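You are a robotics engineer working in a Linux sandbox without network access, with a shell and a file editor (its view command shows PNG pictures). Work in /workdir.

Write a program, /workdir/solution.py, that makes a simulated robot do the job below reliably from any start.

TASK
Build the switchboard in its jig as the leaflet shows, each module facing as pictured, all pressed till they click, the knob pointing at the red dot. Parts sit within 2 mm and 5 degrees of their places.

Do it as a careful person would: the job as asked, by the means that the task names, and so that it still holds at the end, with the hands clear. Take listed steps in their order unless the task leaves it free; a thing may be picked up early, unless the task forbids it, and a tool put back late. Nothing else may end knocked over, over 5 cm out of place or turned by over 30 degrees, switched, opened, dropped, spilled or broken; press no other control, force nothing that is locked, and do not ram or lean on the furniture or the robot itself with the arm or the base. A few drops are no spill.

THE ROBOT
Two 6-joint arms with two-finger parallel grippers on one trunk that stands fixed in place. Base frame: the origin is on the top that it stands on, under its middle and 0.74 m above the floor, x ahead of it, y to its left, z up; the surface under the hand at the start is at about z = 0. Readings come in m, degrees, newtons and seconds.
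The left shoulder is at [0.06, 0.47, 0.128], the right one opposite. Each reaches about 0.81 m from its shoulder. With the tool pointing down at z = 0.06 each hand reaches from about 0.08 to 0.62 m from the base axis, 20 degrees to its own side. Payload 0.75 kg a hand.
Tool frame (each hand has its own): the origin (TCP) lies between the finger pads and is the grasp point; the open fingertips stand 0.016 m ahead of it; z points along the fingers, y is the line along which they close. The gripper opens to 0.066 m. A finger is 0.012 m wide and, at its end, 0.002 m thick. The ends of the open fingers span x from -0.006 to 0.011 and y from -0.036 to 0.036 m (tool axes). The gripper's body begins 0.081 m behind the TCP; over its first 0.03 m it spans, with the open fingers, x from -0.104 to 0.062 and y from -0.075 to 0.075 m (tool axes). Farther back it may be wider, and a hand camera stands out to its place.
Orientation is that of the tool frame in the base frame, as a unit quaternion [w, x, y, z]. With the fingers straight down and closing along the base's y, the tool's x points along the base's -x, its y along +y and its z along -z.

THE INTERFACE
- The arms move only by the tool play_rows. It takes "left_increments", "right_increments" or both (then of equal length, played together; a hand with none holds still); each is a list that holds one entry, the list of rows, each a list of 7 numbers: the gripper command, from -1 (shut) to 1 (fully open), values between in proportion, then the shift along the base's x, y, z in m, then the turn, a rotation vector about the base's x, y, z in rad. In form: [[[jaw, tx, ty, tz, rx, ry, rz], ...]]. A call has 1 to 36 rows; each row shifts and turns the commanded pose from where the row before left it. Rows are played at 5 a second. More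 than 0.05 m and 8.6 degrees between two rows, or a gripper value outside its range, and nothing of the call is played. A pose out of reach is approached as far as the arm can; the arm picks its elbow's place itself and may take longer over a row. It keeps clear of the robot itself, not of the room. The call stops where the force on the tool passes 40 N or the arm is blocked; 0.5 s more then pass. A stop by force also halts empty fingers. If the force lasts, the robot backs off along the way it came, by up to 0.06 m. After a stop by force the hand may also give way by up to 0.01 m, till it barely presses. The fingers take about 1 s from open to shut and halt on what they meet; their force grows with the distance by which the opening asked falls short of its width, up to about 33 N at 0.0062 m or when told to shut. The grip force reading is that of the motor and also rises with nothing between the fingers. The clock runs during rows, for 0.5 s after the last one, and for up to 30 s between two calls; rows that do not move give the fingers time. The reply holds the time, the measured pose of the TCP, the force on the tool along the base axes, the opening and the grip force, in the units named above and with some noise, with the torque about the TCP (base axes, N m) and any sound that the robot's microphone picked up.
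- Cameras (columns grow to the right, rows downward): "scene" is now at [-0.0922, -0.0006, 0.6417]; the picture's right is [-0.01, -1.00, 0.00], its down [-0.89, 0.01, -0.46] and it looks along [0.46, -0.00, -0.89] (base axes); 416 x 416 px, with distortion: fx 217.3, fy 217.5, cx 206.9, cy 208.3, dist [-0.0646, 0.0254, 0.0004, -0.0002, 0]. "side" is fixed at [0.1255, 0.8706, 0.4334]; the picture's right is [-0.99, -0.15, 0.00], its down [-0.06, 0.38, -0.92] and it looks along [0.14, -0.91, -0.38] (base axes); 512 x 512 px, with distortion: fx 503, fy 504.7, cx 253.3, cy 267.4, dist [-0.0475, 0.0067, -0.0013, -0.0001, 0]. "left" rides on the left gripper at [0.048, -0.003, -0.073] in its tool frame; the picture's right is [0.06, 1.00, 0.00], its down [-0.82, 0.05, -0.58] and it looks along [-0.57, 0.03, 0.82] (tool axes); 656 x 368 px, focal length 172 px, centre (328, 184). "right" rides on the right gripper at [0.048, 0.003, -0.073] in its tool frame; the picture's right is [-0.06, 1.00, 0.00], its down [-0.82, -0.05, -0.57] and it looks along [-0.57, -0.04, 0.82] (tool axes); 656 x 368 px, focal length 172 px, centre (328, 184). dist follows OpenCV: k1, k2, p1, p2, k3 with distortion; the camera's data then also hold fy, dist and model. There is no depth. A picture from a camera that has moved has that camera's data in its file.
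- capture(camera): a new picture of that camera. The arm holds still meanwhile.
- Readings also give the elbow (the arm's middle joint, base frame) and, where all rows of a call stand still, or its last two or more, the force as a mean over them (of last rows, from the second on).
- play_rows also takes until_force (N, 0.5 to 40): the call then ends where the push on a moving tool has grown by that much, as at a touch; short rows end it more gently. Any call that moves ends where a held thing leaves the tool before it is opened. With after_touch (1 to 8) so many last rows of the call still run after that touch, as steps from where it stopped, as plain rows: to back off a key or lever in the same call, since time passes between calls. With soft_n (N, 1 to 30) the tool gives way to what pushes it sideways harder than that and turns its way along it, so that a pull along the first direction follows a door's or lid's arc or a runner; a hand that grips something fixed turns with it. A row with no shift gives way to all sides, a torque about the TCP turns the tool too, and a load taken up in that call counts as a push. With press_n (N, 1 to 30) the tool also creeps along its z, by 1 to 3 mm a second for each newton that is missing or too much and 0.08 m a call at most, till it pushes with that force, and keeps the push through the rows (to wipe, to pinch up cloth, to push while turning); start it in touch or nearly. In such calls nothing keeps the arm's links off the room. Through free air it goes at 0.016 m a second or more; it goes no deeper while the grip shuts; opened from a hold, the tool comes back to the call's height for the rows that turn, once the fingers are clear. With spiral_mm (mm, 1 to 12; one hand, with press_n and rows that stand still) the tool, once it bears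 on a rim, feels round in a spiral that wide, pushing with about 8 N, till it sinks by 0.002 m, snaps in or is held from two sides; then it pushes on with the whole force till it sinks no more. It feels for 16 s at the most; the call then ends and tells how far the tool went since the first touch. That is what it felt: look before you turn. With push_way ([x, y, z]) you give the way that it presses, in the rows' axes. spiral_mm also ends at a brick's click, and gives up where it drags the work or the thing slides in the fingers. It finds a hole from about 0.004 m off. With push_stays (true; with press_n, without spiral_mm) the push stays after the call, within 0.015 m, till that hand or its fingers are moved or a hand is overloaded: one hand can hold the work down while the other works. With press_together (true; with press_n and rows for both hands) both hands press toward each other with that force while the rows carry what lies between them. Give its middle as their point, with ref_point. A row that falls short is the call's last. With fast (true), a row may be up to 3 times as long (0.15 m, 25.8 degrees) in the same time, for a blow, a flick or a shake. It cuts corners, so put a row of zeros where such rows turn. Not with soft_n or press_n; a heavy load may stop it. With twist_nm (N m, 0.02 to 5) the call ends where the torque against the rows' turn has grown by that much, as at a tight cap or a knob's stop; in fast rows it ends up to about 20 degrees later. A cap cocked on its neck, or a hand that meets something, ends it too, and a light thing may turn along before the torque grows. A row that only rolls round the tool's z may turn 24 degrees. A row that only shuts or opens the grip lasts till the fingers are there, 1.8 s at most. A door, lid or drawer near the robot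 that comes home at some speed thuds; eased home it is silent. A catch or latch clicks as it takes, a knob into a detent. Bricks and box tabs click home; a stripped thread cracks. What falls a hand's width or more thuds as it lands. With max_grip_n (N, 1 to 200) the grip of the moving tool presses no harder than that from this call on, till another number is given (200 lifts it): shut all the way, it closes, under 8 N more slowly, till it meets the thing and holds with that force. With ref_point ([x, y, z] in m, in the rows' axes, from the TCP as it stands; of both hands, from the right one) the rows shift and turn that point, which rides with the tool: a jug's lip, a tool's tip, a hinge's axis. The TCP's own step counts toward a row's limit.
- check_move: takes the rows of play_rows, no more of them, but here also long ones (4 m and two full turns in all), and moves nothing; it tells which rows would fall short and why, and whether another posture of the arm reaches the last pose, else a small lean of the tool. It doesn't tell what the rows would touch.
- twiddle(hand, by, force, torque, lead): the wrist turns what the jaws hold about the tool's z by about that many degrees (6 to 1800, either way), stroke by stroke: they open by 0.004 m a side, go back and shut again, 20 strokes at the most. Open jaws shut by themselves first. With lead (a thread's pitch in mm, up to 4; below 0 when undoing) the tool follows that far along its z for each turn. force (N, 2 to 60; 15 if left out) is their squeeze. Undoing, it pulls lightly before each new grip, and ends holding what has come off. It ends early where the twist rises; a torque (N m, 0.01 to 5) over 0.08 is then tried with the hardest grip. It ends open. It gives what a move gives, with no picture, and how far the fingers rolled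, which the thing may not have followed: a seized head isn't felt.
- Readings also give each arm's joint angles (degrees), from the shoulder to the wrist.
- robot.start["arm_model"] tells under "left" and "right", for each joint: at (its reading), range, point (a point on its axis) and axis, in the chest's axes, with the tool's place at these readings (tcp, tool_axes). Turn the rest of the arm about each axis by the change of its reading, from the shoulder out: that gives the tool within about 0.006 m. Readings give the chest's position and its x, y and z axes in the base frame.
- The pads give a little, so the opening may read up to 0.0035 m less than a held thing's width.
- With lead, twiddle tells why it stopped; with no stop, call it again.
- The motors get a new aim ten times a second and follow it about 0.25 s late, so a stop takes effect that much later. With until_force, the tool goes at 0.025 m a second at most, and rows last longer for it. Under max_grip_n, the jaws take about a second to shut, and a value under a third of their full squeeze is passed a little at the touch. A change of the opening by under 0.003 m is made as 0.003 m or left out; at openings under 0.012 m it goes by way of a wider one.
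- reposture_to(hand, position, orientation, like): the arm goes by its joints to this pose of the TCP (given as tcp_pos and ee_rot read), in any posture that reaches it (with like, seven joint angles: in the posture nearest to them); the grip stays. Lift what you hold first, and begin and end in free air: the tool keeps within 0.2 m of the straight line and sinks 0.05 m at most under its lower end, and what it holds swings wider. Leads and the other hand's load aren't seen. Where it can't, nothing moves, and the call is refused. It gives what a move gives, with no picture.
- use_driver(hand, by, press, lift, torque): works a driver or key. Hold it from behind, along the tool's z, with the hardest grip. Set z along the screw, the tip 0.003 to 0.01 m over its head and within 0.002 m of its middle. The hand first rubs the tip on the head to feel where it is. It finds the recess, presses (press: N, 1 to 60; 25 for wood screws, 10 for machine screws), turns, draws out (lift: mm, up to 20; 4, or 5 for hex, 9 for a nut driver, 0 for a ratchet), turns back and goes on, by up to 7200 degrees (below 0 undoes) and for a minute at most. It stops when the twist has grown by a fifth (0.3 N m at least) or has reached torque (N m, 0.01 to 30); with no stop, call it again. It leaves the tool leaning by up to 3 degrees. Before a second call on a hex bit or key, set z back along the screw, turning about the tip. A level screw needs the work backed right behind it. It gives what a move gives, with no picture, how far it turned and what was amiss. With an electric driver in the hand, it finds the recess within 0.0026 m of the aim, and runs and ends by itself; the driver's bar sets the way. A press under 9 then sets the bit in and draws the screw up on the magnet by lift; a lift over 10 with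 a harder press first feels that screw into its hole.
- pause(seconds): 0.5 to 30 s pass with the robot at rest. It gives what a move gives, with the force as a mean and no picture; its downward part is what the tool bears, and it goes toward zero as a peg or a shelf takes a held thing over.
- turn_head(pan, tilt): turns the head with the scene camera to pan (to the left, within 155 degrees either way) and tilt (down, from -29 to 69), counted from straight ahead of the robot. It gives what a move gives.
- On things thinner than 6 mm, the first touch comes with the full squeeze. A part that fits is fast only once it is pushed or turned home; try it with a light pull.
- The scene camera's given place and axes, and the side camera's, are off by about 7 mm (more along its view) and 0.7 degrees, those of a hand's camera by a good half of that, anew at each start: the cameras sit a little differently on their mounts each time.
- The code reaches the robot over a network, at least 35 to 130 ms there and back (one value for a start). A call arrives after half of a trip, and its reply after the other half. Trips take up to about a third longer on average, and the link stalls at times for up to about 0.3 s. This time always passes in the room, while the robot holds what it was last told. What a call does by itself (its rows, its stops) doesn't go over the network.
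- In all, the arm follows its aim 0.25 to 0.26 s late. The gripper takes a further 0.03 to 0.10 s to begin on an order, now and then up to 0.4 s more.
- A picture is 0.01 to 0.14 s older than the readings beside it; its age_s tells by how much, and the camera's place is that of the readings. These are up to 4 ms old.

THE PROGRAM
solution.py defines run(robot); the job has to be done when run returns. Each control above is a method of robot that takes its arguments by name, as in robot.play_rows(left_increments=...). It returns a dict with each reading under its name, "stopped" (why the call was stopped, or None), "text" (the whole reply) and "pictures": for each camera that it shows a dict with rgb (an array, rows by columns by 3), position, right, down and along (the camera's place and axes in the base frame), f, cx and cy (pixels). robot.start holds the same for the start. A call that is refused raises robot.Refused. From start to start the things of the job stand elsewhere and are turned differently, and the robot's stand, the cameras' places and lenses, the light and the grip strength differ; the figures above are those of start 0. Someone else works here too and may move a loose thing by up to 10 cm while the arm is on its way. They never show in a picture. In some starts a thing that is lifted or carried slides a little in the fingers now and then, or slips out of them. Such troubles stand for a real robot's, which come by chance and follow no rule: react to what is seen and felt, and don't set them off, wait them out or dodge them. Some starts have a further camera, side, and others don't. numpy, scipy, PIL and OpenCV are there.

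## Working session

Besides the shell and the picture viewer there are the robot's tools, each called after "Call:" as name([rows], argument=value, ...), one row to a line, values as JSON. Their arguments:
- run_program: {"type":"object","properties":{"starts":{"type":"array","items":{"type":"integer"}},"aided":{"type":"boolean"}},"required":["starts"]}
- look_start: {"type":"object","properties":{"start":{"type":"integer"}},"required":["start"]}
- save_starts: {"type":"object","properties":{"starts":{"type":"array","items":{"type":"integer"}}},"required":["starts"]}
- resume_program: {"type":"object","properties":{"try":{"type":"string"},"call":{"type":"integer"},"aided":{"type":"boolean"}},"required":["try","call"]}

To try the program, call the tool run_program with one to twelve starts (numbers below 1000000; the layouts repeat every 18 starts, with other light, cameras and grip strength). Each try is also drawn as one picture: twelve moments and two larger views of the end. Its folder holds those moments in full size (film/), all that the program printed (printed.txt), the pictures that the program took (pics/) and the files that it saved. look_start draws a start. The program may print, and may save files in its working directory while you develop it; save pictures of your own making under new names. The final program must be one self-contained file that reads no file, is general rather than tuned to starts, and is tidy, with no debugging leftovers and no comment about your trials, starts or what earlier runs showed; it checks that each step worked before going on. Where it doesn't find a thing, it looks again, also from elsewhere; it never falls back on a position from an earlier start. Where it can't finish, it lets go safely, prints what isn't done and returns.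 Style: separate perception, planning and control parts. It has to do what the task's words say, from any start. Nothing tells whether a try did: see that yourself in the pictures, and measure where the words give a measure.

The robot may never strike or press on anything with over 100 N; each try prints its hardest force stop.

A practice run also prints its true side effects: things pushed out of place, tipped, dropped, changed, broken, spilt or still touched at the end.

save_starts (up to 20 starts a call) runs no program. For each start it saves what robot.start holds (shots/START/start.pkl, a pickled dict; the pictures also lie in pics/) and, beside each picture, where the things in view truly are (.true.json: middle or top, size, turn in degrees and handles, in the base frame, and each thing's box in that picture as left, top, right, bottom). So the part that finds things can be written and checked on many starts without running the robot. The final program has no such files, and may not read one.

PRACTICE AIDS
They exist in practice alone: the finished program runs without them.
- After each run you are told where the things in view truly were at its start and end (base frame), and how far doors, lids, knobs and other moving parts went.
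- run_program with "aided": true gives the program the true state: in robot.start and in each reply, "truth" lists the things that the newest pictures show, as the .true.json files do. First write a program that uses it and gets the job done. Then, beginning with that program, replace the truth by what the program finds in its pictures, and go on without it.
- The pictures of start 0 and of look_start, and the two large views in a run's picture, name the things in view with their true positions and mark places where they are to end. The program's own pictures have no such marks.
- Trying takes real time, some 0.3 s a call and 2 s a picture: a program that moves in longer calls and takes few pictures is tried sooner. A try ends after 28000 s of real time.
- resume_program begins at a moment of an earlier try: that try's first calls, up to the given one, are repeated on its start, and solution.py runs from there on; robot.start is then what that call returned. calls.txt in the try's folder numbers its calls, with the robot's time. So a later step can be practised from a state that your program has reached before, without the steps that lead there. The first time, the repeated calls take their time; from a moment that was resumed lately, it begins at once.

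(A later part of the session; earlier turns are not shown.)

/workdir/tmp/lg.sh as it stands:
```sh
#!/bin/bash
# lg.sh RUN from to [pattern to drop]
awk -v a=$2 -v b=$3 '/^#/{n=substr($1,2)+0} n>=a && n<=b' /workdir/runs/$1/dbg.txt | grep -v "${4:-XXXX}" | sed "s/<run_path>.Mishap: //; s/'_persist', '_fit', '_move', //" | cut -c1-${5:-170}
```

View /workdir/tmp/a.png

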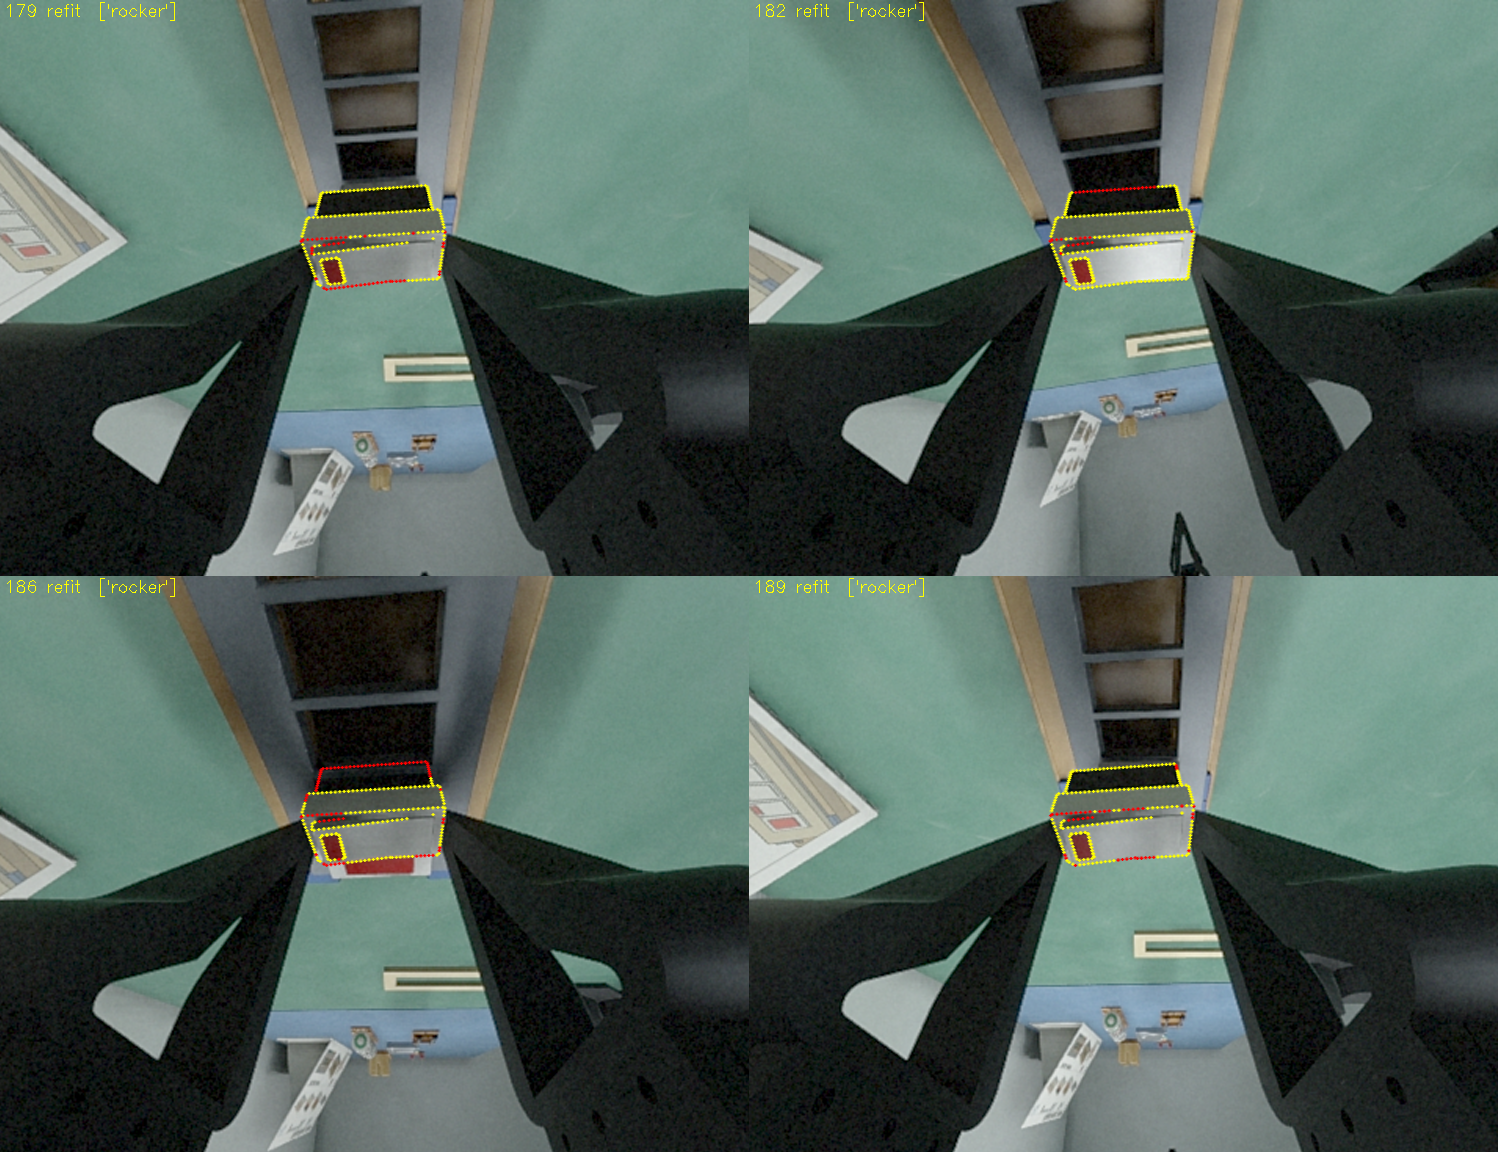

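```bash
cd /workdir && tmp/lg.sh 025_start21 45 200 "refit\|held \|step \|jaw" | head -50
```

```text
#45 80s examine rocker [ 0.203 -0.228] 0.64
#45 80s    recognise [ 0.204 -0.23 ] -> rocker 1.32 (0.215,-0.248,0.009) right side y-56
#45 80s PICK left grid (0.195,0.279,0.000) upright y115 lean 15 w26
#48 87s PICK left grid (0.198,0.280,-0.000) upright y-65 lean 19 w13
#56 97s PUT left grid (0.200,-0.060,-0.001) upright y90
#65 113s   let go (0.200,-0.060,0.001) upright y90 [1.3 1.1 8.7]
#67 115s PICK right grid (0.200,-0.060,0.000) upright y90 lean 0 w26
#76 132s SEAT right grid
#78 138s    sight board [-0.4  0.5 -0.  -0.4  0.3  0.1] part in board [-0.7  1.  84.5  1.   0.8 -0.2]
#81 141s    sight board [-0.1 -0.5 -0.1 -0.   0.   0. ] part in board [-2.2  1.6 59.5  6.7  1.9  0.3]
#85 149s    sight board [ 0.3  0.6  0.9 -0.   0.  -0.1] part in board [ 0.8 -0.6 31.   0.4  0.6 -0.1]
#86 150s   pushed [-0.8 -0.8 -0.9  0.2 -0.2  0.1] [-2.3 -2.5  3.4] clicks 0 pops 0
#86 150s   let go (0.332,-0.098,0.030) upright y-90 [-2.3 -2.5  3.4]
#89 152s    laid in board [ 0.7 -0.4 29.6  0.2  0.4 -0.2]
#89 152s SECURED grid
#89 152s PICK right pilot (0.134,-0.313,0.007) left side y-178 lean 5 w32
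#97 165s PUT right pilot (0.290,-0.284,0.010) left side y-90
#105 178s   let go (0.292,-0.283,0.010) left side y-90 [-1.8 -1.1 14.3]
#107 181s PICK right pilot (0.291,-0.283,0.009) left side y-90 lean 47 w45
#115 193s PUT right pilot (0.260,-0.300,0.000) upright y120
#124 208s   let go (0.263,-0.298,-0.001) upright y119 [-2.5 -3.4  9.9]
#126 210s PICK right pilot (0.262,-0.299,-0.001) upright y119 lean 15 w45
#134 221s SEAT right pilot
#136 226s    sight board [ 0.7  0.7 -1.4  0.1  0.2  0. ] part in board [-79.9  -1.3  88.6   0.9  -0.   -0.1]
#139 229s    sight board [-0.5 -0.2  0.5  0.2  0.1 -0.1] part in board [-79.9  -2.6  64.6  -6.7   9.1  -0.2]
#143 236s !!! MISHAP the board is not seen clearly ['seat', '_enter', '_sight_held', 'sight', '_fit_board']
#144 238s SEAT right pilot
#146 239s    sight board [ 0.7  0.6 -1.4  0.1  0.4 -0. ] part in board [-80.4  -2.2  86.    0.6   0.6   0.6]
#149 242s    sight board [-0.1 -0.2  0.5 -0.   0.1  0.1] part in board [-80.3  -3.4  66.2  -6.9   9.4  -0.2]
#152 244s    sight board [ 0.1 -0.1 -0.1  0.1 -0.  -0.1] part in board [-79.7  -2.8  65.6  -6.8   9.2  -0.1]
#156 252s !!! MISHAP the board is not seen clearly ['seat', '_enter', '_sight_held', 'sight', '_fit_board']
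#157 254s SEAT right pilot
#159 255s !!! MISHAP the board is not seen clearly ['seat', '_enter', '_sight_held', 'sight', '_fit_board']
#159 255s SEAT right pilot
#161 258s !!! MISHAP the board is not seen clearly ['seat', '_enter', '_sight_held', 'sight', '_fit_board']
#161 258s PUT right pilot (0.200,-0.090,0.000) upright y-30
#165 267s   let go (0.200,-0.084,0.016) upright y-31 [ 0.6 -0.3 12.5]
#167 269s PICK right pilot (0.200,-0.084,0.016) upright y-31 lean 15 w45
#169 271s !!! MISHAP the pilot is not where it was ['pick', 'track']
#171 276s examine rocker [ 0.2   -0.084] 2.0
#171 276s    recognise [ 0.156 -0.059] -> pilot 1.23 (0.174,-0.080,0.009) right side y-54
#171 276s PICK right pilot (0.174,-0.080,0.009) right side y-54 lean 20 w32
#179 288s PUT right pilot (0.162,-0.074,0.010) right side y-120
#188 301s   let go (0.164,-0.070,0.009) right side y-120 [ 1.1 -0.8  6.7]
#190 304s PICK left pilot (0.164,-0.071,0.009) right side y-120 lean 47 w45
#193 313s !!! MISHAP the pilot is not where it was ['pick', 'track']
#197 324s examine rocker [ 0.172 -0.057] 2.0
#199 327s examine rocker [ 0.239 -0.008] 0.54
#199 327s    recognise [ 0.234 -0.013] -> pilot 1.34 (0.220,-0.031,0.010) left side y61
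#199 327s PICK right pilot (0.220,-0.031,0.010) left side y61 lean 20 w32
```

View /workdir/runs/025_start21/film.png

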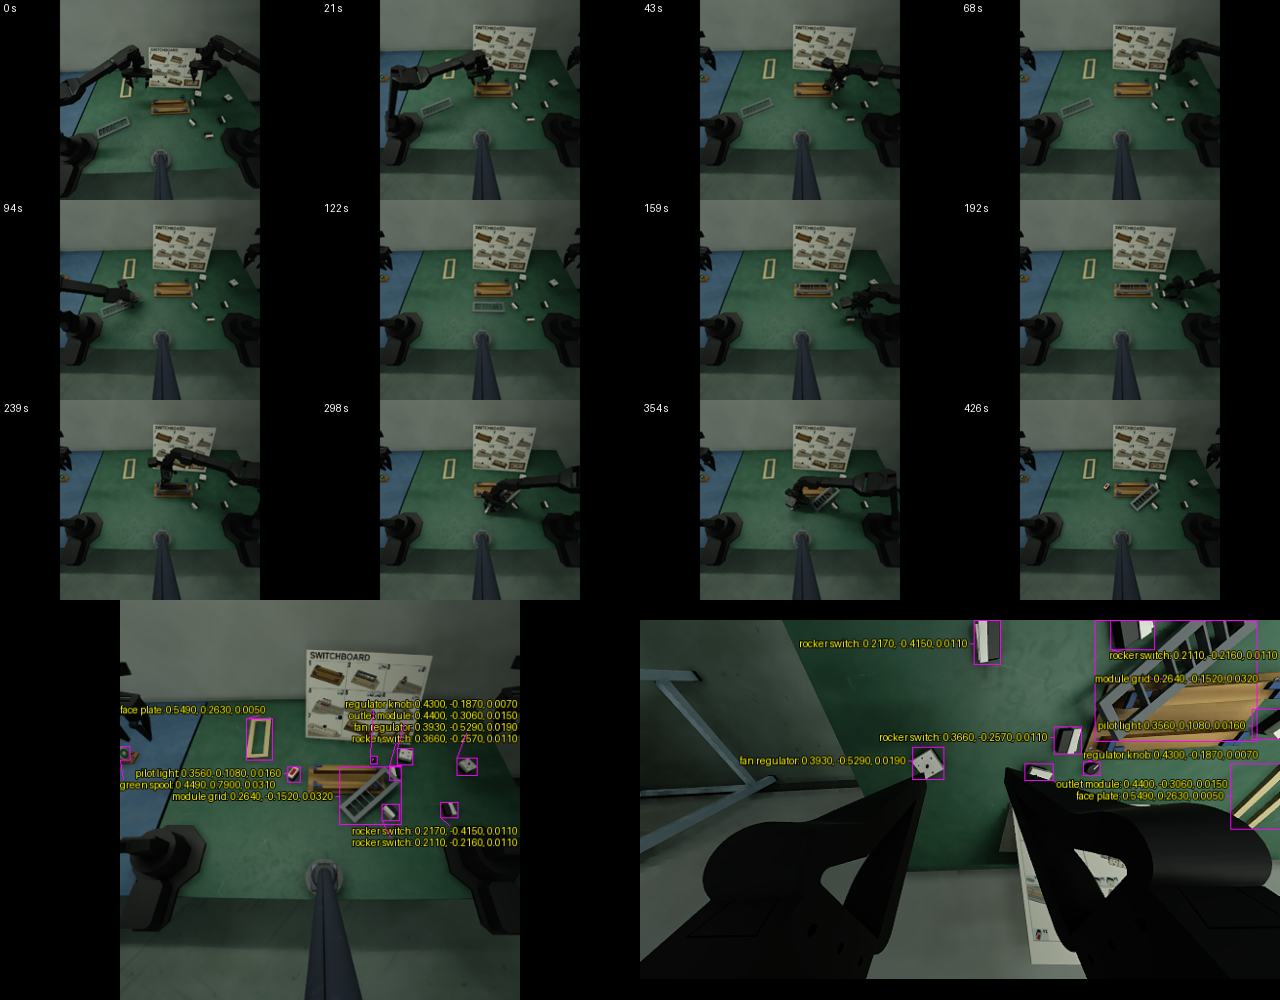

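```bash
cd /workdir && cat src/d_vision.py src/e_track.py
```

```text
# ======================================================================================
# Perception: cameras and the fitting of shapes to the edges in a picture
# ======================================================================================

class View:
    """A picture with the pose (x right, y down, z along) and the lens of its camera."""

    def __init__(self, picture, frame=None):
        self.rgb = np.asarray(picture["rgb"], np.float32)
        axes = np.array([picture["right"], picture["down"], picture["along"]], float).T
        stated = pose(picture["position"], Rotation.from_matrix(axes).as_matrix())
        self.frame = stated if frame is None else frame
        self.focal = np.array([picture["f"], picture.get("fy", picture["f"])], float)
        self.middle = np.array([picture["cx"], picture["cy"]], float) - 0.5
        self.distortion = np.array(picture.get("dist", np.zeros(5)), float)
        self.hidden = np.zeros(self.rgb.shape[:2], np.uint8)
        self.eye = self.frame[:3, 3]

    @cached_property
    def tints(self):
        """Red and blue against green, and brightness, as logarithms relative to the green table."""
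        image = np.log(cv2.GaussianBlur(self.rgb, (0, 0), 0.6) + 8)
        hue, brightness = image[..., [0, 2]] - image[..., [1]], image.mean(axis=2)
        table_hue = TABLE_HUE
        for tolerance in (0.22, 0.15):
            table = (np.linalg.norm(hue - table_hue, axis=2) < tolerance) & (self.hidden == 0) & (brightness > 3.3)
            table_hue = np.median(hue[table], axis=0) if table.any() else table_hue
        usual = np.median(brightness[table] if table.any() else brightness)
        total, weight = (cv2.GaussianBlur(np.float32(table * layer), (0, 0), 15) for layer in (brightness, 1))
        return np.float32(np.dstack([hue - table_hue, brightness - (total + 0.02 * usual) / (weight + 0.02)]))

    def project(self, points):
        local = (np.asarray(points) - self.eye) @ self.frame[:3, :3]
        flat = local[..., :2] / np.maximum(local[..., 2:], 1e-4)
        if self.distortion.any():
            k1, k2, p1, p2, k3 = self.distortion
            x, y = flat[..., 0], flat[..., 1]
            r2 = np.minimum(x * x + y * y, 4.0)
            gain = 1 + r2 * (k1 + r2 * (k2 + r2 * k3))
            flat = np.stack([x * gain + 2 * p1 * x * y + p2 * (r2 + 2 * x * x),
                             y * gain + 2 * p2 * x * y + p1 * (r2 + 2 * y * y)], axis=-1)
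        return flat * self.focal + self.middle

    def rays(self, pixels):
        flat = (np.asarray(pixels, float).reshape(-1, 2) - self.middle) / self.focal
        if self.distortion.any():
            flat = cv2.undistortPoints(flat[:, None], np.eye(3), self.distortion)[:, 0]
        return unit(np.c_[flat, np.ones(len(flat))]) @ self.frame[:3, :3].T

    def sample(self, pixels, image=None):
        """Colours at an array of pixel positions whose last axis is (column, row)."""
        image = self.rgb if image is None else image
        where = pixels.reshape(len(pixels), -1, 2).astype(np.float32)
        values = cv2.remap(image, where, None, cv2.INTER_LINEAR, borderMode=cv2.BORDER_REPLICATE)
        return values.reshape(pixels.shape[:-1] + image.shape[2:])

    def tints_at(self, points):
        """The tints seen at an array of points, and which of the points are in sight."""
        pixels = self.project(points)
        return self.sample(pixels, self.tints), self.shows(pixels)

    def shows(self, pixels, margin=2):
        """Which pixel positions lie in the picture and are not hidden by the fingers."""
        rows, columns = self.hidden.shape
        u, v = np.round(pixels[..., 0]), np.round(pixels[..., 1])
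        inside = (u >= margin) & (u < columns - margin) & (v >= margin) & (v < rows - margin)
        u, v = np.clip(u, 0, columns - 1).astype(int), np.clip(v, 0, rows - 1).astype(int)
        return inside & (self.hidden[v, u] == 0)


def shade(normal_z):
    """How bright a face looks under light from above, by the upward part of its normal."""
    return 0.58 + 0.42 * np.clip(normal_z, -0.3, 1)


def trace(eye, rays, things):
    """Distance, paint and upward part of the normal of what the rays meet; a miss is the table."""
    distance = np.full(len(rays), np.inf)
    paint, upward = np.full(len(rays), TABLE), np.ones(len(rays))
    for shape, frame in things:
        reach, face = shape.cast(carry(inverse(frame), eye), rays @ frame[:3, :3])
        nearer = reach < distance
        distance[nearer] = reach[nearer]
        paint[nearer] = shape.face_paint[face[nearer]]
        upward[nearer] = shape.normals[face[nearer]] @ frame[2, :3]
    return distance, paint, upward


class Outline:
    """The edge samples of a shape that a view should show as clean steps in colour.

    Where shade may turn a step round, and all over a shape in the hand's shadow, any step will do.
    """

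    def __init__(self, view, shape, frame, others=(), shadowed=False):
        points, facing = shape.edge_points(carry(inverse(frame), view.eye))
        pixels = view.project(carry(frame, points))
        index = np.flatnonzero(facing & view.shows(pixels))
        self.index, self.points, self.tangents = index, points[index], shape.tangents[index]
        if len(index) == 0:
            return
        pixels, across = self.in_picture(view, frame)
        offsets = np.array([-1.8, -0.7, 0.0, 0.7, 1.8])
        probes = pixels[:, None] + offsets[:, None] * across[:, None]
        distance, paint, upward = trace(view.eye, view.rays(probes), [(shape, frame), *others])
        colour = (PAINT_COLOURS[paint] * shade(upward)[:, None]).reshape(len(index), len(offsets), 3)
        behind = distance.reshape(len(index), -1) - np.linalg.norm(carry(frame, self.points) - view.eye, axis=1)[:, None]
        in_sight = behind[:, 2] > -1.0 * MM - 2 * shape.fillets[index, 0]
        paint = paint.reshape(len(index), -1)
        if shadowed:
            paint[behind > 8 * MM], colour[behind > 8 * MM] = TABLE, PAINT_COLOURS[TABLE]
        self.contrast = colour[:, -1] - colour[:, 0]
        dimmed = colour * np.where(upward > 0.6, 1, 0.4).reshape(len(index), -1, 1)
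        either_way = shadowed | (np.sum(unit(self.contrast) * unit(dimmed[:, -1] - dimmed[:, 0]), axis=1) < 0.3)
        step = np.linalg.norm(self.contrast, axis=1)
        mixed = (np.linalg.norm(colour[:, 0] - colour[:, 1], axis=1)
                 + np.linalg.norm(colour[:, 3] - colour[:, 4], axis=1))
        keep = in_sight & (step > 20) & (mixed < 0.6 * step)
        keep &= view.shows(probes).all(axis=1)
        self.certainty = (np.minimum(step / 80, 1) * np.where(paint[:, 0] == paint[:, -1], 0.3, 1))[keep]
        self.index, self.points = self.index[keep], self.points[keep]
        self.tangents, self.contrast, self.either_way = self.tangents[keep], self.contrast[keep], either_way[keep]

    def __len__(self):
        return len(self.points)

    def in_picture(self, view, frame):
        """The samples' pixel positions and the directions across their edges."""
        pixels = view.project(carry(frame, self.points))
        along = unit(view.project(carry(frame, self.points + 0.2 * MM * self.tangents)) - pixels)
        return pixels, np.c_[-along[:, 1], along[:, 0]]

    def search(self, view, frame, reach):
        """How far across each sample the picture's matching edge lies, and how clear it is."""
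        pixels, across = self.in_picture(view, frame)
        steps = np.arange(-reach - 1.5, reach + 1.51, 0.5)
        along = np.c_[across[:, 1], -across[:, 0]]
        line = pixels[:, None] + steps[:, None] * across[:, None]
        colours = sum(view.sample(line + side * along[:, None]) for side in (-1, 0, 1)) / 3
        change = colours[:, 4:] + colours[:, 3:-1] - colours[:, 1:-3] - colours[:, :-4]
        steps = steps[2:-2]
        alike = np.maximum(np.sum(unit(change) * unit(self.contrast)[:, None], axis=2), self.either_way[:, None])
        response = np.linalg.norm(change, axis=2) * alike ** 2 * view.shows(line[:, 2:-2], margin=0)
        expected = np.minimum(np.linalg.norm(self.contrast, axis=1), np.where(self.either_way, 60, np.inf))
        is_peak = (response[:, 1:-1] >= response[:, :-2]) & (response[:, 1:-1] > response[:, 2:])
        clarity = response[:, 1:-1] / (response[:, 1:-1] + 0.3 * expected[:, None] + 4)
        merit = is_peak * clarity * np.exp(-0.5 * (steps[1:-1] / reach) ** 2)
        best, rows = merit.argmax(axis=1), np.arange(len(pixels))
        before, at, after = (response[rows, best + k] for k in range(3))
        fraction = 0.5 * (before - after) / np.minimum(before - 2 * at + after, -1e-6)
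        offset = steps[best + 1] + 0.5 * np.clip(fraction, -0.5, 0.5)
        return offset, np.where(merit[rows, best] > 0, clarity[rows, best], 0.0)

    def slopes(self, view, frame):
        """How each sample moves across its edge, in pixels, with a shift and turn of the shape."""
        pixels, across = self.in_picture(view, frame)
        world = carry(frame, self.points)
        by_shift = np.stack([np.sum((view.project(world + 1e-5 * axis) - pixels) * across, axis=1)
                             for axis in np.eye(3)], axis=1) / 1e-5
        return np.c_[by_shift, np.cross(world - frame[:3, 3], by_shift)]


class Fit:
    """A fitted pose, its information matrix and the share of the outline that agrees with it."""

    def __init__(self, frame, information=np.zeros((6, 6)), agreement=0.0, count=0):
        self.frame, self.information, self.agreement, self.count = frame, information, agreement, count
        self.evidence = count * (agreement - 0.4)


def fit_edges(view, shape, guess, doubt, others=(), reaches=(8, 5, 3, 2), shadowed=False):
    """Moves the shape from the guess, within its doubt (a covariance), onto the picture's edges."""
    frame, prior = guess, np.linalg.inv(doubt)
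    fit = Fit(guess)
    for reach in reaches:
        outline = Outline(view, shape, frame, others, shadowed)
        if len(outline) < 8:
            return Fit(guess)
        for _ in range(2):
            offset, clarity = outline.search(view, frame, reach)
            slopes = outline.slopes(view, frame)
            back, step = difference(guess, frame), np.zeros(6)
            worth = clarity ** 2 / 0.4 ** 2 * min(1.0, 60 / len(outline))
            for scale in np.geomspace(reach, max(0.5, reach / 4), 5):
                weight = worth / (1 + ((offset - slopes @ step) / scale) ** 2) ** 2
                information = slopes.T @ (weight[:, None] * slopes)
                step = np.linalg.solve(information + prior, slopes.T @ (weight * offset) + prior @ back)
            frame = moved(frame, step)
        agrees = (np.abs(offset - slopes @ step) < 0.9) & (clarity > 0.35)
        fit = Fit(frame, information, float(np.average(agrees, weights=outline.certainty)), outline.certainty.sum())
    return fit


def spread(shift, tilt, yaw=None, height=None):
    """The covariance of a pose from its standard deviations."""
    yaw, height = tilt if yaw is None else yaw, shift if height is None else height
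    return np.diag(np.square([shift, shift, height, tilt, tilt, yaw]))


def hide_fingers(view, tool, opening):
    """Marks the pixels behind the fingers of the hand that carries the camera."""
    for prism in finger_prisms(opening) + knuckle_prisms(opening):
        corners = np.clip(view.project(carry(tool, prism.corners)), -5000, 5000)
        cv2.fillConvexPoly(view.hidden, cv2.convexHull(np.round(corners).astype(np.int32)), 1)
    view.hidden = cv2.dilate(view.hidden, np.ones((5, 5), np.uint8))


def find_mount(picture, stated_mount, opening):
    """Where a hand camera truly sits in its tool frame, judged by the outline of the fingers."""
    view = View(picture, stated_mount)
    fingers = Shape(finger_prisms(opening), 1.5)
    fingers.keep_edges(fingers.points[:, 2] > np.where(fingers.points[:, 0] < 0, -22, -12) * MM)
    fits = [fit_edges(view, fingers, pose((x * MM, y * MM, 0)), spread(6 * MM, 0.15 * DEG), reaches=(10, 7, 4, 2))
            for x in (0, -4, 4) for y in (0, -4, 4)]
    best = max(fits, key=lambda fit: fit.agreement)
    return inverse(best.frame) @ stated_mount, best.agreement
def settled(frame):
    """The pose with its tilt taken out, if it is close to a resting pose."""
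    up = frame[:3, :3] @ RESTS[rest_of(frame)][2]
    return pose(frame[:3, 3], turn(np.cross(up, Z)) @ frame[:3, :3]) if up[2] > np.cos(8 * DEG) else frame


def refit(view, part, doubt, reach, others=()):
    """The part as a view shows it within reach of where it was, its marks read anew; or None."""
    sight = unit(part.middle - view.eye)
    across = unit(np.cross(sight, view.frame[:3, 0]))
    best = Part(part.kind, part.frame, 0.6)
    for radius in np.arange(0, reach + 1e-6, 7 * MM):
        for angle in np.linspace(0, 2 * np.pi, 1 + int(radius / (1.2 * MM)), endpoint=False):
            guess = shifted(part.frame, radius * turn(sight * angle) @ across)
            for reaches in [(10, 7, 4, 3, 2)] if radius else [(4, 3, 2), (10, 7, 4, 3, 2)]:
                fit = fit_edges(view, part.shape, guess, doubt, others, reaches)
                if fit.agreement > 0.45:
                    best = max(best, judged(view, part.kind, fit, others), key=lambda each: each.score)
        if best.score > 0.95:
            break
    if best.frame is part.frame:
        return None
    if best.frame[:3, 2] @ sight < -0.4:
        best = read_marks(view, best, others, loyalty=12)[0]
    fit = fit_edges(view, best.shape, best.frame, doubt, others, (3, 2))
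    return Part(best.kind, fit.frame, fit.agreement) if fit.agreement > 0.52 else None


def refit_held(view, part, tool, others=()):
    """The part as a view shows it in the fingers, between which it can only slide and swing; or None.

    Its distance is hard to see there, so that is kept unless the part has plainly slipped.
    """
    pinch = tool @ PINCH
    rotation, lever = pinch[:3, :3], np.cross(part.frame[:3, 3] - pinch[:3, 3], np.eye(3))
    effect = np.block([[rotation, lever @ rotation], [np.zeros((3, 3)), rotation]])
    snug, loose = (effect @ np.diag(np.square(np.r_[shifts * MM, turns * DEG])) @ effect.T
                   for shifts, turns in np.array([[(0.8, 0.5, 0.1), (0.7, 1.2, 0.7)], [(3, 1.5, 3), (2, 4.5, 2)]]))
    best = fit_edges(view, part.shape, part.frame, snug, others, (3, 2, 2), shadowed=True)
    if best.agreement < 0.75 or length(difference(best.frame, part.frame)[:3]) > 1.5 * MM:
        in_pinch, handicap = inverse(pinch) @ part.frame, 1.15
        for x, z, swing in sorted(product((0, -2.5, 2.5, -6, 6), (0, -4, 4, 8, 12), (0, -8, 8, -18, 18)), key=length):
            guess = pinch @ pose((x * MM, 0, z * MM), turn(Y * swing * DEG)) @ in_pinch
            fit = fit_edges(view, part.shape, guess, loose, others, (5, 3, 2), shadowed=True)
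            if fit.evidence > max(best.evidence, 0) * handicap:
                best, handicap = fit, 1.04
            if best.agreement > 0.85:
                break
    return Part(part.kind, best.frame, best.agreement) if best.agreement > 0.52 else None


def find_jig_closely(view, guess, rough):
    """The best fit of the jig in a hand camera's view, from guesses round a pose."""
    doubt = spread(20 * MM, 5 * DEG) if rough else spread(8 * MM, 3 * DEG)
    best = Fit(guess)
    for radius in (0, 15 * MM, 30 * MM):
        for yaw in (0, 6 * DEG, -6 * DEG):
            for angle in np.arange(0, 360, 60 if radius else 360) * DEG:
                step = np.array([radius * np.cos(angle), radius * np.sin(angle), 0, 0, 0, yaw])
                fit = fit_edges(view, SHAPES["jig"], moved(guess, step), doubt, reaches=(12, 8, 5, 3, 2))
                best = max(best, fit, key=lambda each: each.agreement)
                if best.agreement > 0.88:
                    return best
    return best
```

```bash
cd /workdir && cat src/e_search.py; cat tmp/dv.py
```

```text
# ======================================================================================
# Perception: searching a picture for things by their paints
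# ======================================================================================

class Part:
    """A thing on the bench: its kind, its pose and how well its last picture bore them out."""

    def __init__(self, kind, frame, score=0.0):
        self.kind, self.frame, self.score = kind, frame, score

    @property
    def shape(self):
        return SHAPES[self.kind]

    @property
    def middle(self):
        return carry(self.frame, self.shape.centre)

    @property
    def solid(self):
        return self.shape, self.frame

    @property
    def hull(self):
        return self.shape.hull.placed(self.frame)


def expected_tints(paint, lit):
    return np.where(np.asarray(lit)[..., None], LIT_TINTS[paint], SHADED_TINTS[paint])


def likeness(tints, paint, lit):
    """From 0 to 1, how well tints suit a paint; paint and lit may be arrays like the tints."""
    return 1 / (1 + (np.sum(((tints - expected_tints(paint, lit)) / TINT_SPREADS[paint]) ** 2, axis=-1) / 5) ** 2)


def greenness(tints):
    """From 0 to 1, how surely tints are those of the table, whose sheen varies."""
    return np.clip((0.24 - tints[..., 0]) / 0.1, 0, 1) * np.clip((0.25 - tints[..., 1]) / 0.1, 0, 1)


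def lattice(low, high, cell, height):
    """Points on a level plane, rows along x and columns along y."""
    xs, ys = (np.arange(a, b, cell) for a, b in zip(low, high))
    return np.stack(np.broadcast_arrays(xs[:, None], ys, height), axis=-1)


def sweep(view, kind, frames, reach, cell):
    """Slides a kind from each of these poses by up to reach in x and y; the best fits come first."""
    shape = SHAPES[kind]
    corners = np.array([carry(frame, shape.corners) for frame in frames]).reshape(-1, 3)
    height = np.percentile(corners[:, 2], 70)
    cast = view.eye + (corners - view.eye) * (height - view.eye[2]) / np.minimum(corners[:, 2:] - view.eye[2], -0.02)
    steps, rim = int(reach / cell) + 1, 3
    pad = (steps + rim) * cell
    points = lattice(cast.min(0)[:2] - pad, cast.max(0)[:2] + pad, cell, height)
    tints, seen = view.tints_at(points)
    inner = points[steps:-steps, steps:-steps]
    rays = unit(inner.reshape(-1, 3) - view.eye)
    layers, found = {}, []
    not_table = np.float32(seen * (1 - greenness(tints)))
    for frame in frames:
        _, paint, upward = (a.reshape(inner.shape[:2]) for a in trace(view.eye, rays, [(shape, frame)]))
        covered = np.uint8(paint != TABLE)
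        around = cv2.dilate(covered, np.ones((2 * rim + 1,) * 2)) - cv2.dilate(covered, np.ones((3, 3)))
        score = -0.5 * cv2.matchTemplate(not_table, np.float32(around), cv2.TM_CCORR)
        code = (2 * paint + (upward > 0.6)) * covered
        for key in np.unique(code[code > 0]):
            if key not in layers:
                layers[key] = np.float32(seen * (2 * likeness(tints, key // 2, key % 2 == 1) - 0.8))
            score += cv2.matchTemplate(layers[key], np.float32(code == key), cv2.TM_CCORR)
        best = np.unravel_index(score.argmax(), score.shape)
        found.append(Part(kind, shifted(frame, np.r_[np.subtract(best, steps) * cell, 0]), score[best] * cell ** 2))
    return sorted(found, key=lambda part: -part.score)


def paint_score(view, part, others=()):
    """The pixels that bear a part out less those against it, and how many it should cover."""
    corners = view.project(carry(part.frame, part.shape.corners))
    low, high = np.clip([corners.min(0), corners.max(0) + 1], 0, view.hidden.shape[::-1]).astype(int)
    stride = 1 + int(np.prod(high - low) > 20000)
    pixels = np.stack(np.meshgrid(*(np.arange(a, b, stride) for a, b in zip(low, high))), axis=-1).reshape(-1, 2)
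    pixels = pixels[view.shows(pixels)]
    if len(pixels) == 0:
        return 0.0, 0
    rays = view.rays(pixels)
    distance, paint, upward = trace(view.eye, rays, [part.solid])
    own = distance < trace(view.eye, rays, others)[0]
    if not own.any():
        return 0.0, 0
    tints, paint, lit = view.tints[pixels[own, 1], pixels[own, 0]], paint[own], upward[own] > 0.6
    cast = np.median(tints - expected_tints(paint, lit), axis=0)
    tints = tints - np.clip(cast, -0.5 * MOST_COLOUR_CAST, MOST_COLOUR_CAST)
    match = np.maximum(likeness(tints, paint, lit), 0.9 * likeness(tints, paint, ~lit))
    if (paint == WHITE).any():
        redness = np.clip((tints[:, 0] - np.median(tints[paint == WHITE, 0]) - 0.08) / 0.15, 0, 1)
        match = np.where(paint == RED, 1.7 * redness - 0.2, np.where(paint == WHITE, match - redness ** 2, match))
    return float(np.sum(2 * match - 1)) * stride ** 2, int(own.sum()) * stride ** 2


def read_marks(view, part, others=(), loyalty=0.0):
    """Of the part's lookalikes, the one whose marks the view shows, and its lead in pixels."""
    options = [Part(kind, part.frame @ flat_pose(0, 0, 0, angle)) for kind, angle in lookalikes(part.kind)]
    for option in options:
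        same = option.kind == part.kind and np.allclose(option.frame, part.frame)
        option.score = paint_score(view, option, others)[0] + loyalty * same
    options.sort(key=lambda option: -option.score)
    return options[0], options[0].score - options[1].score if len(options) > 1 else np.inf


def judged(view, kind, fit, others):
    """The part of a fit, scored by its edges and its paints."""
    votes, area = paint_score(view, Part(kind, fit.frame), others)
    return Part(kind, fit.frame, fit.agreement + 0.4 * votes / max(area, 1))


def rough_guesses(view, kinds, rests, place, reach):
    """The poses near a place in which parts of these kinds best match the paints in a view."""
    guesses = []
    for kind, rest in product(kinds, rests):
        big = SHAPES[kind].radius > 0.05
        level = rest in ("upright", "face down")
        yaws = np.arange(0, 181 if level and kind != "knob" else 360, 4 if big else 15) * DEG
        cell = (4 if big else 1.2 if kind == "knob" else 2.5) * MM
        guesses += sweep(view, kind, resting(kind, rest, place, yaws), reach, cell)[:1 if len(kinds) > 1 else 3]
    return sorted(guesses, key=lambda part: -part.score)[:6]


def recognise(view, kinds, place, reach, others=()):
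    """The part of one of these kinds that is best seen resting within reach of a place, or None."""
    best = Part(None, None, 0.8)
    usual = ("upright", "left side") if kinds[0] in MODULE_KINDS else ("upright",)
    fallen = ("near end", "face down") if kinds[0] in MODULE_KINDS else ("face down",) * (kinds[0] == "knob")
    for rests in (usual, fallen):
        for guess in rough_guesses(view, kinds, rests, place, reach):
            part = guess
            for reaches in ((6, 4, 3), (4, 3, 2)):
                part = read_marks(view, part, others)[0]
                fit = fit_edges(view, part.shape, part.frame, spread(4 * MM, 1 * DEG, 10 * DEG, 2 * MM), others, reaches)
                part.frame = fit.frame
            if fit.count > 12 and abs(part.middle[2] - guess.middle[2]) < 9 * MM:
                best = max(best, judged(view, part.kind, fit, others), key=lambda each: each.score)
        if best.score > 1.05:
            break
    return best if best.kind else None


def find_large(view, kind, middle, reach):
    """The jig, grid or plate in a view from afar, standing on the table, or None."""
    rough = sweep(view, kind, resting(kind, "upright", middle, np.arange(0, 180, 4) * DEG), reach, 5 * MM)[0]
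    yaws = yaw_of(rough.frame) + np.arange(-6, 7, 1.5) * DEG
    near = sweep(view, kind, resting(kind, "upright", rough.frame[:3, 3], yaws), 0.03, 2.5 * MM)[0]
    fit = fit_edges(view, near.shape, near.frame, spread(5 * MM, 0.3 * DEG, 3 * DEG, 0.5 * MM), reaches=(3, 2, 2))
    near.frame = flat_pose(*fit.frame[:2, 3], 0, yaw_of(fit.frame))
    return near if fit.agreement > 0.6 and near.score > 0 else None


def find_leaflet(view, jig):
    """The pose of the foot of the leaflet, y pointing away from the jig, which it faces; or None."""
    along = np.linspace(-0.2, 0.2, 15)
    sheet = np.r_[[(x, 0, 0.012) for x in along], [(x, 0, z) for x in (-0.203, 0.203) for z in (0.03, 0.06, 0.1)]]
    table = [(x, -0.012, 0) for x in along] + [(x, y, 0) for x in (-0.224, 0.224) for y in (0, 0.01, 0.02)]
    points = np.r_[carry(LEAFLET_LEAN, sheet), table]
    shifts = lattice((-0.3, 0.08), (0.3, 0.5), 8 * MM, 0).reshape(-1, 1, 3)
    best, foot = 0.4, None
    for side in (0, np.pi):
        front = jig @ flat_pose(0, 0, 0, side)
        for yaw in np.arange(-18, 19, 3) * DEG:
            tints, seen = view.tints_at(carry(front, points @ turn(Z * yaw).T + shifts))
            green = greenness(tints)
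            paper = (1 - green) * np.clip(0.6 + tints[..., 2], 0, 1)
            score = (np.mean((seen * paper)[:, :len(sheet)], axis=1) * np.mean((seen * green)[:, len(sheet):], axis=1))
            if score.max() > best:
                best, foot = score.max(), front @ flat_pose(*shifts[score.argmax(), 0], yaw)
    if foot is None:
        return None
    shape = Shape([box(span(LEAFLET_SIZE[0]), (0, 1), (0, LEAFLET_SIZE[1]), "white", frame=LEAFLET_LEAN)], 5.0)
    shape.keep_edges(shape.points[:, 2] < 0.1)
    fit = fit_edges(view, shape, foot, spread(15 * MM, 0.1 * DEG, 3 * DEG, 0.2 * MM), reaches=(6, 4, 3, 2))
    return fit.frame if fit.agreement > 0.5 else foot


class TopView:
    """A view laid out on the table, less what known prisms cover: where it is bare, what stands on it."""

    CELL = 3 * MM

    def __init__(self, view, known, low=(-0.25, -0.75), high=(0.75, 0.75)):
        self.points = lattice(low, high, self.CELL, 0.012)
        tints, seen = view.tints_at(self.points)
        self.open = seen.copy()
        for prism in known:
            self.open[self.open] = ~prism.hides(view.eye, self.points[self.open], 6 * MM)
        self.bare = np.float32(seen * greenness(tints))
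        patches = cv2.morphologyEx(np.uint8(cv2.blur(self.bare, (5, 5)) > 0.7), cv2.MORPH_OPEN, np.ones((9, 9)))
        self.table = np.zeros_like(patches)
        if patches.any():
            cv2.fillConvexPoly(self.table, cv2.convexHull(cv2.findNonZero(patches)), 1)
        ground = cv2.medianBlur(np.uint8(np.clip(128 + 100 * tints * self.open[..., None], 0, 255)), 35)
        contrast = tints - (ground - 128.0) / 100
        self.light = np.clip(contrast[..., 2] - 0.2, 0, 0.6) * (1 - self.bare) / 0.6
        self.dark = np.clip(contrast[..., 0] / 0.2, 0, 1) * np.clip(0.3 - contrast[..., 2] / 0.4, 0, 1)

    def _mean(self, layer, inner, outer):
        """The mean of a layer over the open ground in a ring round each cell."""
        count = int(outer / self.CELL)
        distance = np.hypot(*np.mgrid[-count:count + 1, -count:count + 1]) * self.CELL
        ring = np.float32((distance >= inner) & (distance <= outer))
        total, weight = (cv2.filter2D(np.float32(self.open * values), -1, ring) for values in (layer, 1))
        return total / np.maximum(weight, (0.3 if inner else 0.7) * ring.sum())

    def _peaks(self, score, least):
        score = cv2.GaussianBlur(score * self.table, (0, 0), 1.5)
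        peaks = np.argwhere((score == cv2.dilate(score, np.ones((19, 19)))) & (score > least))
        return [(float(score[i, j]), self.points[i, j] * (1, 1, 0)) for i, j in peaks]

    def table_places(self, spacing):
        """Evenly spaced places that lie well within the table."""
        inside = cv2.erode(self.table, np.ones((41, 41)), borderValue=0) > 0
        step = round(spacing / self.CELL)
        return self.points[::step, ::step][inside[::step, ::step]] * (1, 1, 0)

    def light_specks(self):
        """Scores and places of what may be modules."""
        return self._peaks(self._mean(self.light, 0, 0.018) * self._mean(self.bare, 0.04, 0.052) ** 2, 0.04)

    def dark_specks(self):
        """Scores and places of what may be the knob."""
        alone = (1 - np.minimum(8 * self._mean(self.light, 0, 0.03), 0.8)) * cv2.erode(self.table, np.ones((13, 13)))
        return self._peaks(self._mean(self.dark, 0, 0.012) * self._mean(self.bare, 0.021, 0.03) ** 2 * alone, 0.04)
import pickle,numpy as np,sys,glob,cv2
_g={}
for _n in sorted(glob.glob('/workdir/src/*.py'))+['/workdir/tmp/rec.py','/workdir/tmp/xlib.py']: exec(compile(open(_n).read(),_n,'exec'),_g)
globals().update(_g)
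np.set_printoptions(precision=2,suppress=True,linewidth=200,sign=' ')
def read_pose(r, side):
    w,x,y,z = r[side+'_ee_rot']; return pose(r[side+'_tcp_pos'], Rotation.from_quat([x,y,z,w]).as_matrix())
def unpack(r):
    r=dict(r)
    if r.get('pictures'): r['pictures']={k:{**p,'rgb':cv2.imdecode(np.frombuffer(p['rgb'],np.uint8),1)} for k,p in r['pictures'].items()}
    return r
def load(run): return pickle.load(open(f'/workdir/runs/{run}/log.pkl','rb'))
def sheet(ims,cols,out='/workdir/tmp/a.png'):
    h=max(i.shape[0] for i in ims); w=max(i.shape[1] for i in ims)
    ims=[cv2.copyMakeBorder(np.ascontiguousarray(i),0,h-i.shape[0],0,w-i.shape[1],0) for i in ims]
    while len(ims)%cols: ims.append(np.zeros_like(ims[0]))
    cv2.imwrite(out,np.vstack([np.hstack(ims[i:i+cols]) for i in range(0,len(ims),cols)]))
def draw(view,things,sc=2,gamma=0.6):
    im=cv2.resize((255*(view.rgb/255)**gamma).astype(np.uint8),None,fx=sc,fy=sc,interpolation=cv2.INTER_CUBIC)
    for i,(sh,fr) in enumerate(things):
        o=Outline(view,sh,fr,[t for j,t in enumerate(things) if j!=i])
        if len(o)==0: continue
        px,_=o.in_picture(view,fr); off,cl=o.search(view,fr,2)
        for u,a,c in zip(px,off,cl):
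            cv2.circle(im,tuple(np.round(((u+.5)*sc-.5)*8).astype(int)),8,(255,255,0) if abs(a)<.9 and c>.35 else (255,0,0),-1,cv2.LINE_AA,3)
    return im[:,:,::-1]
```

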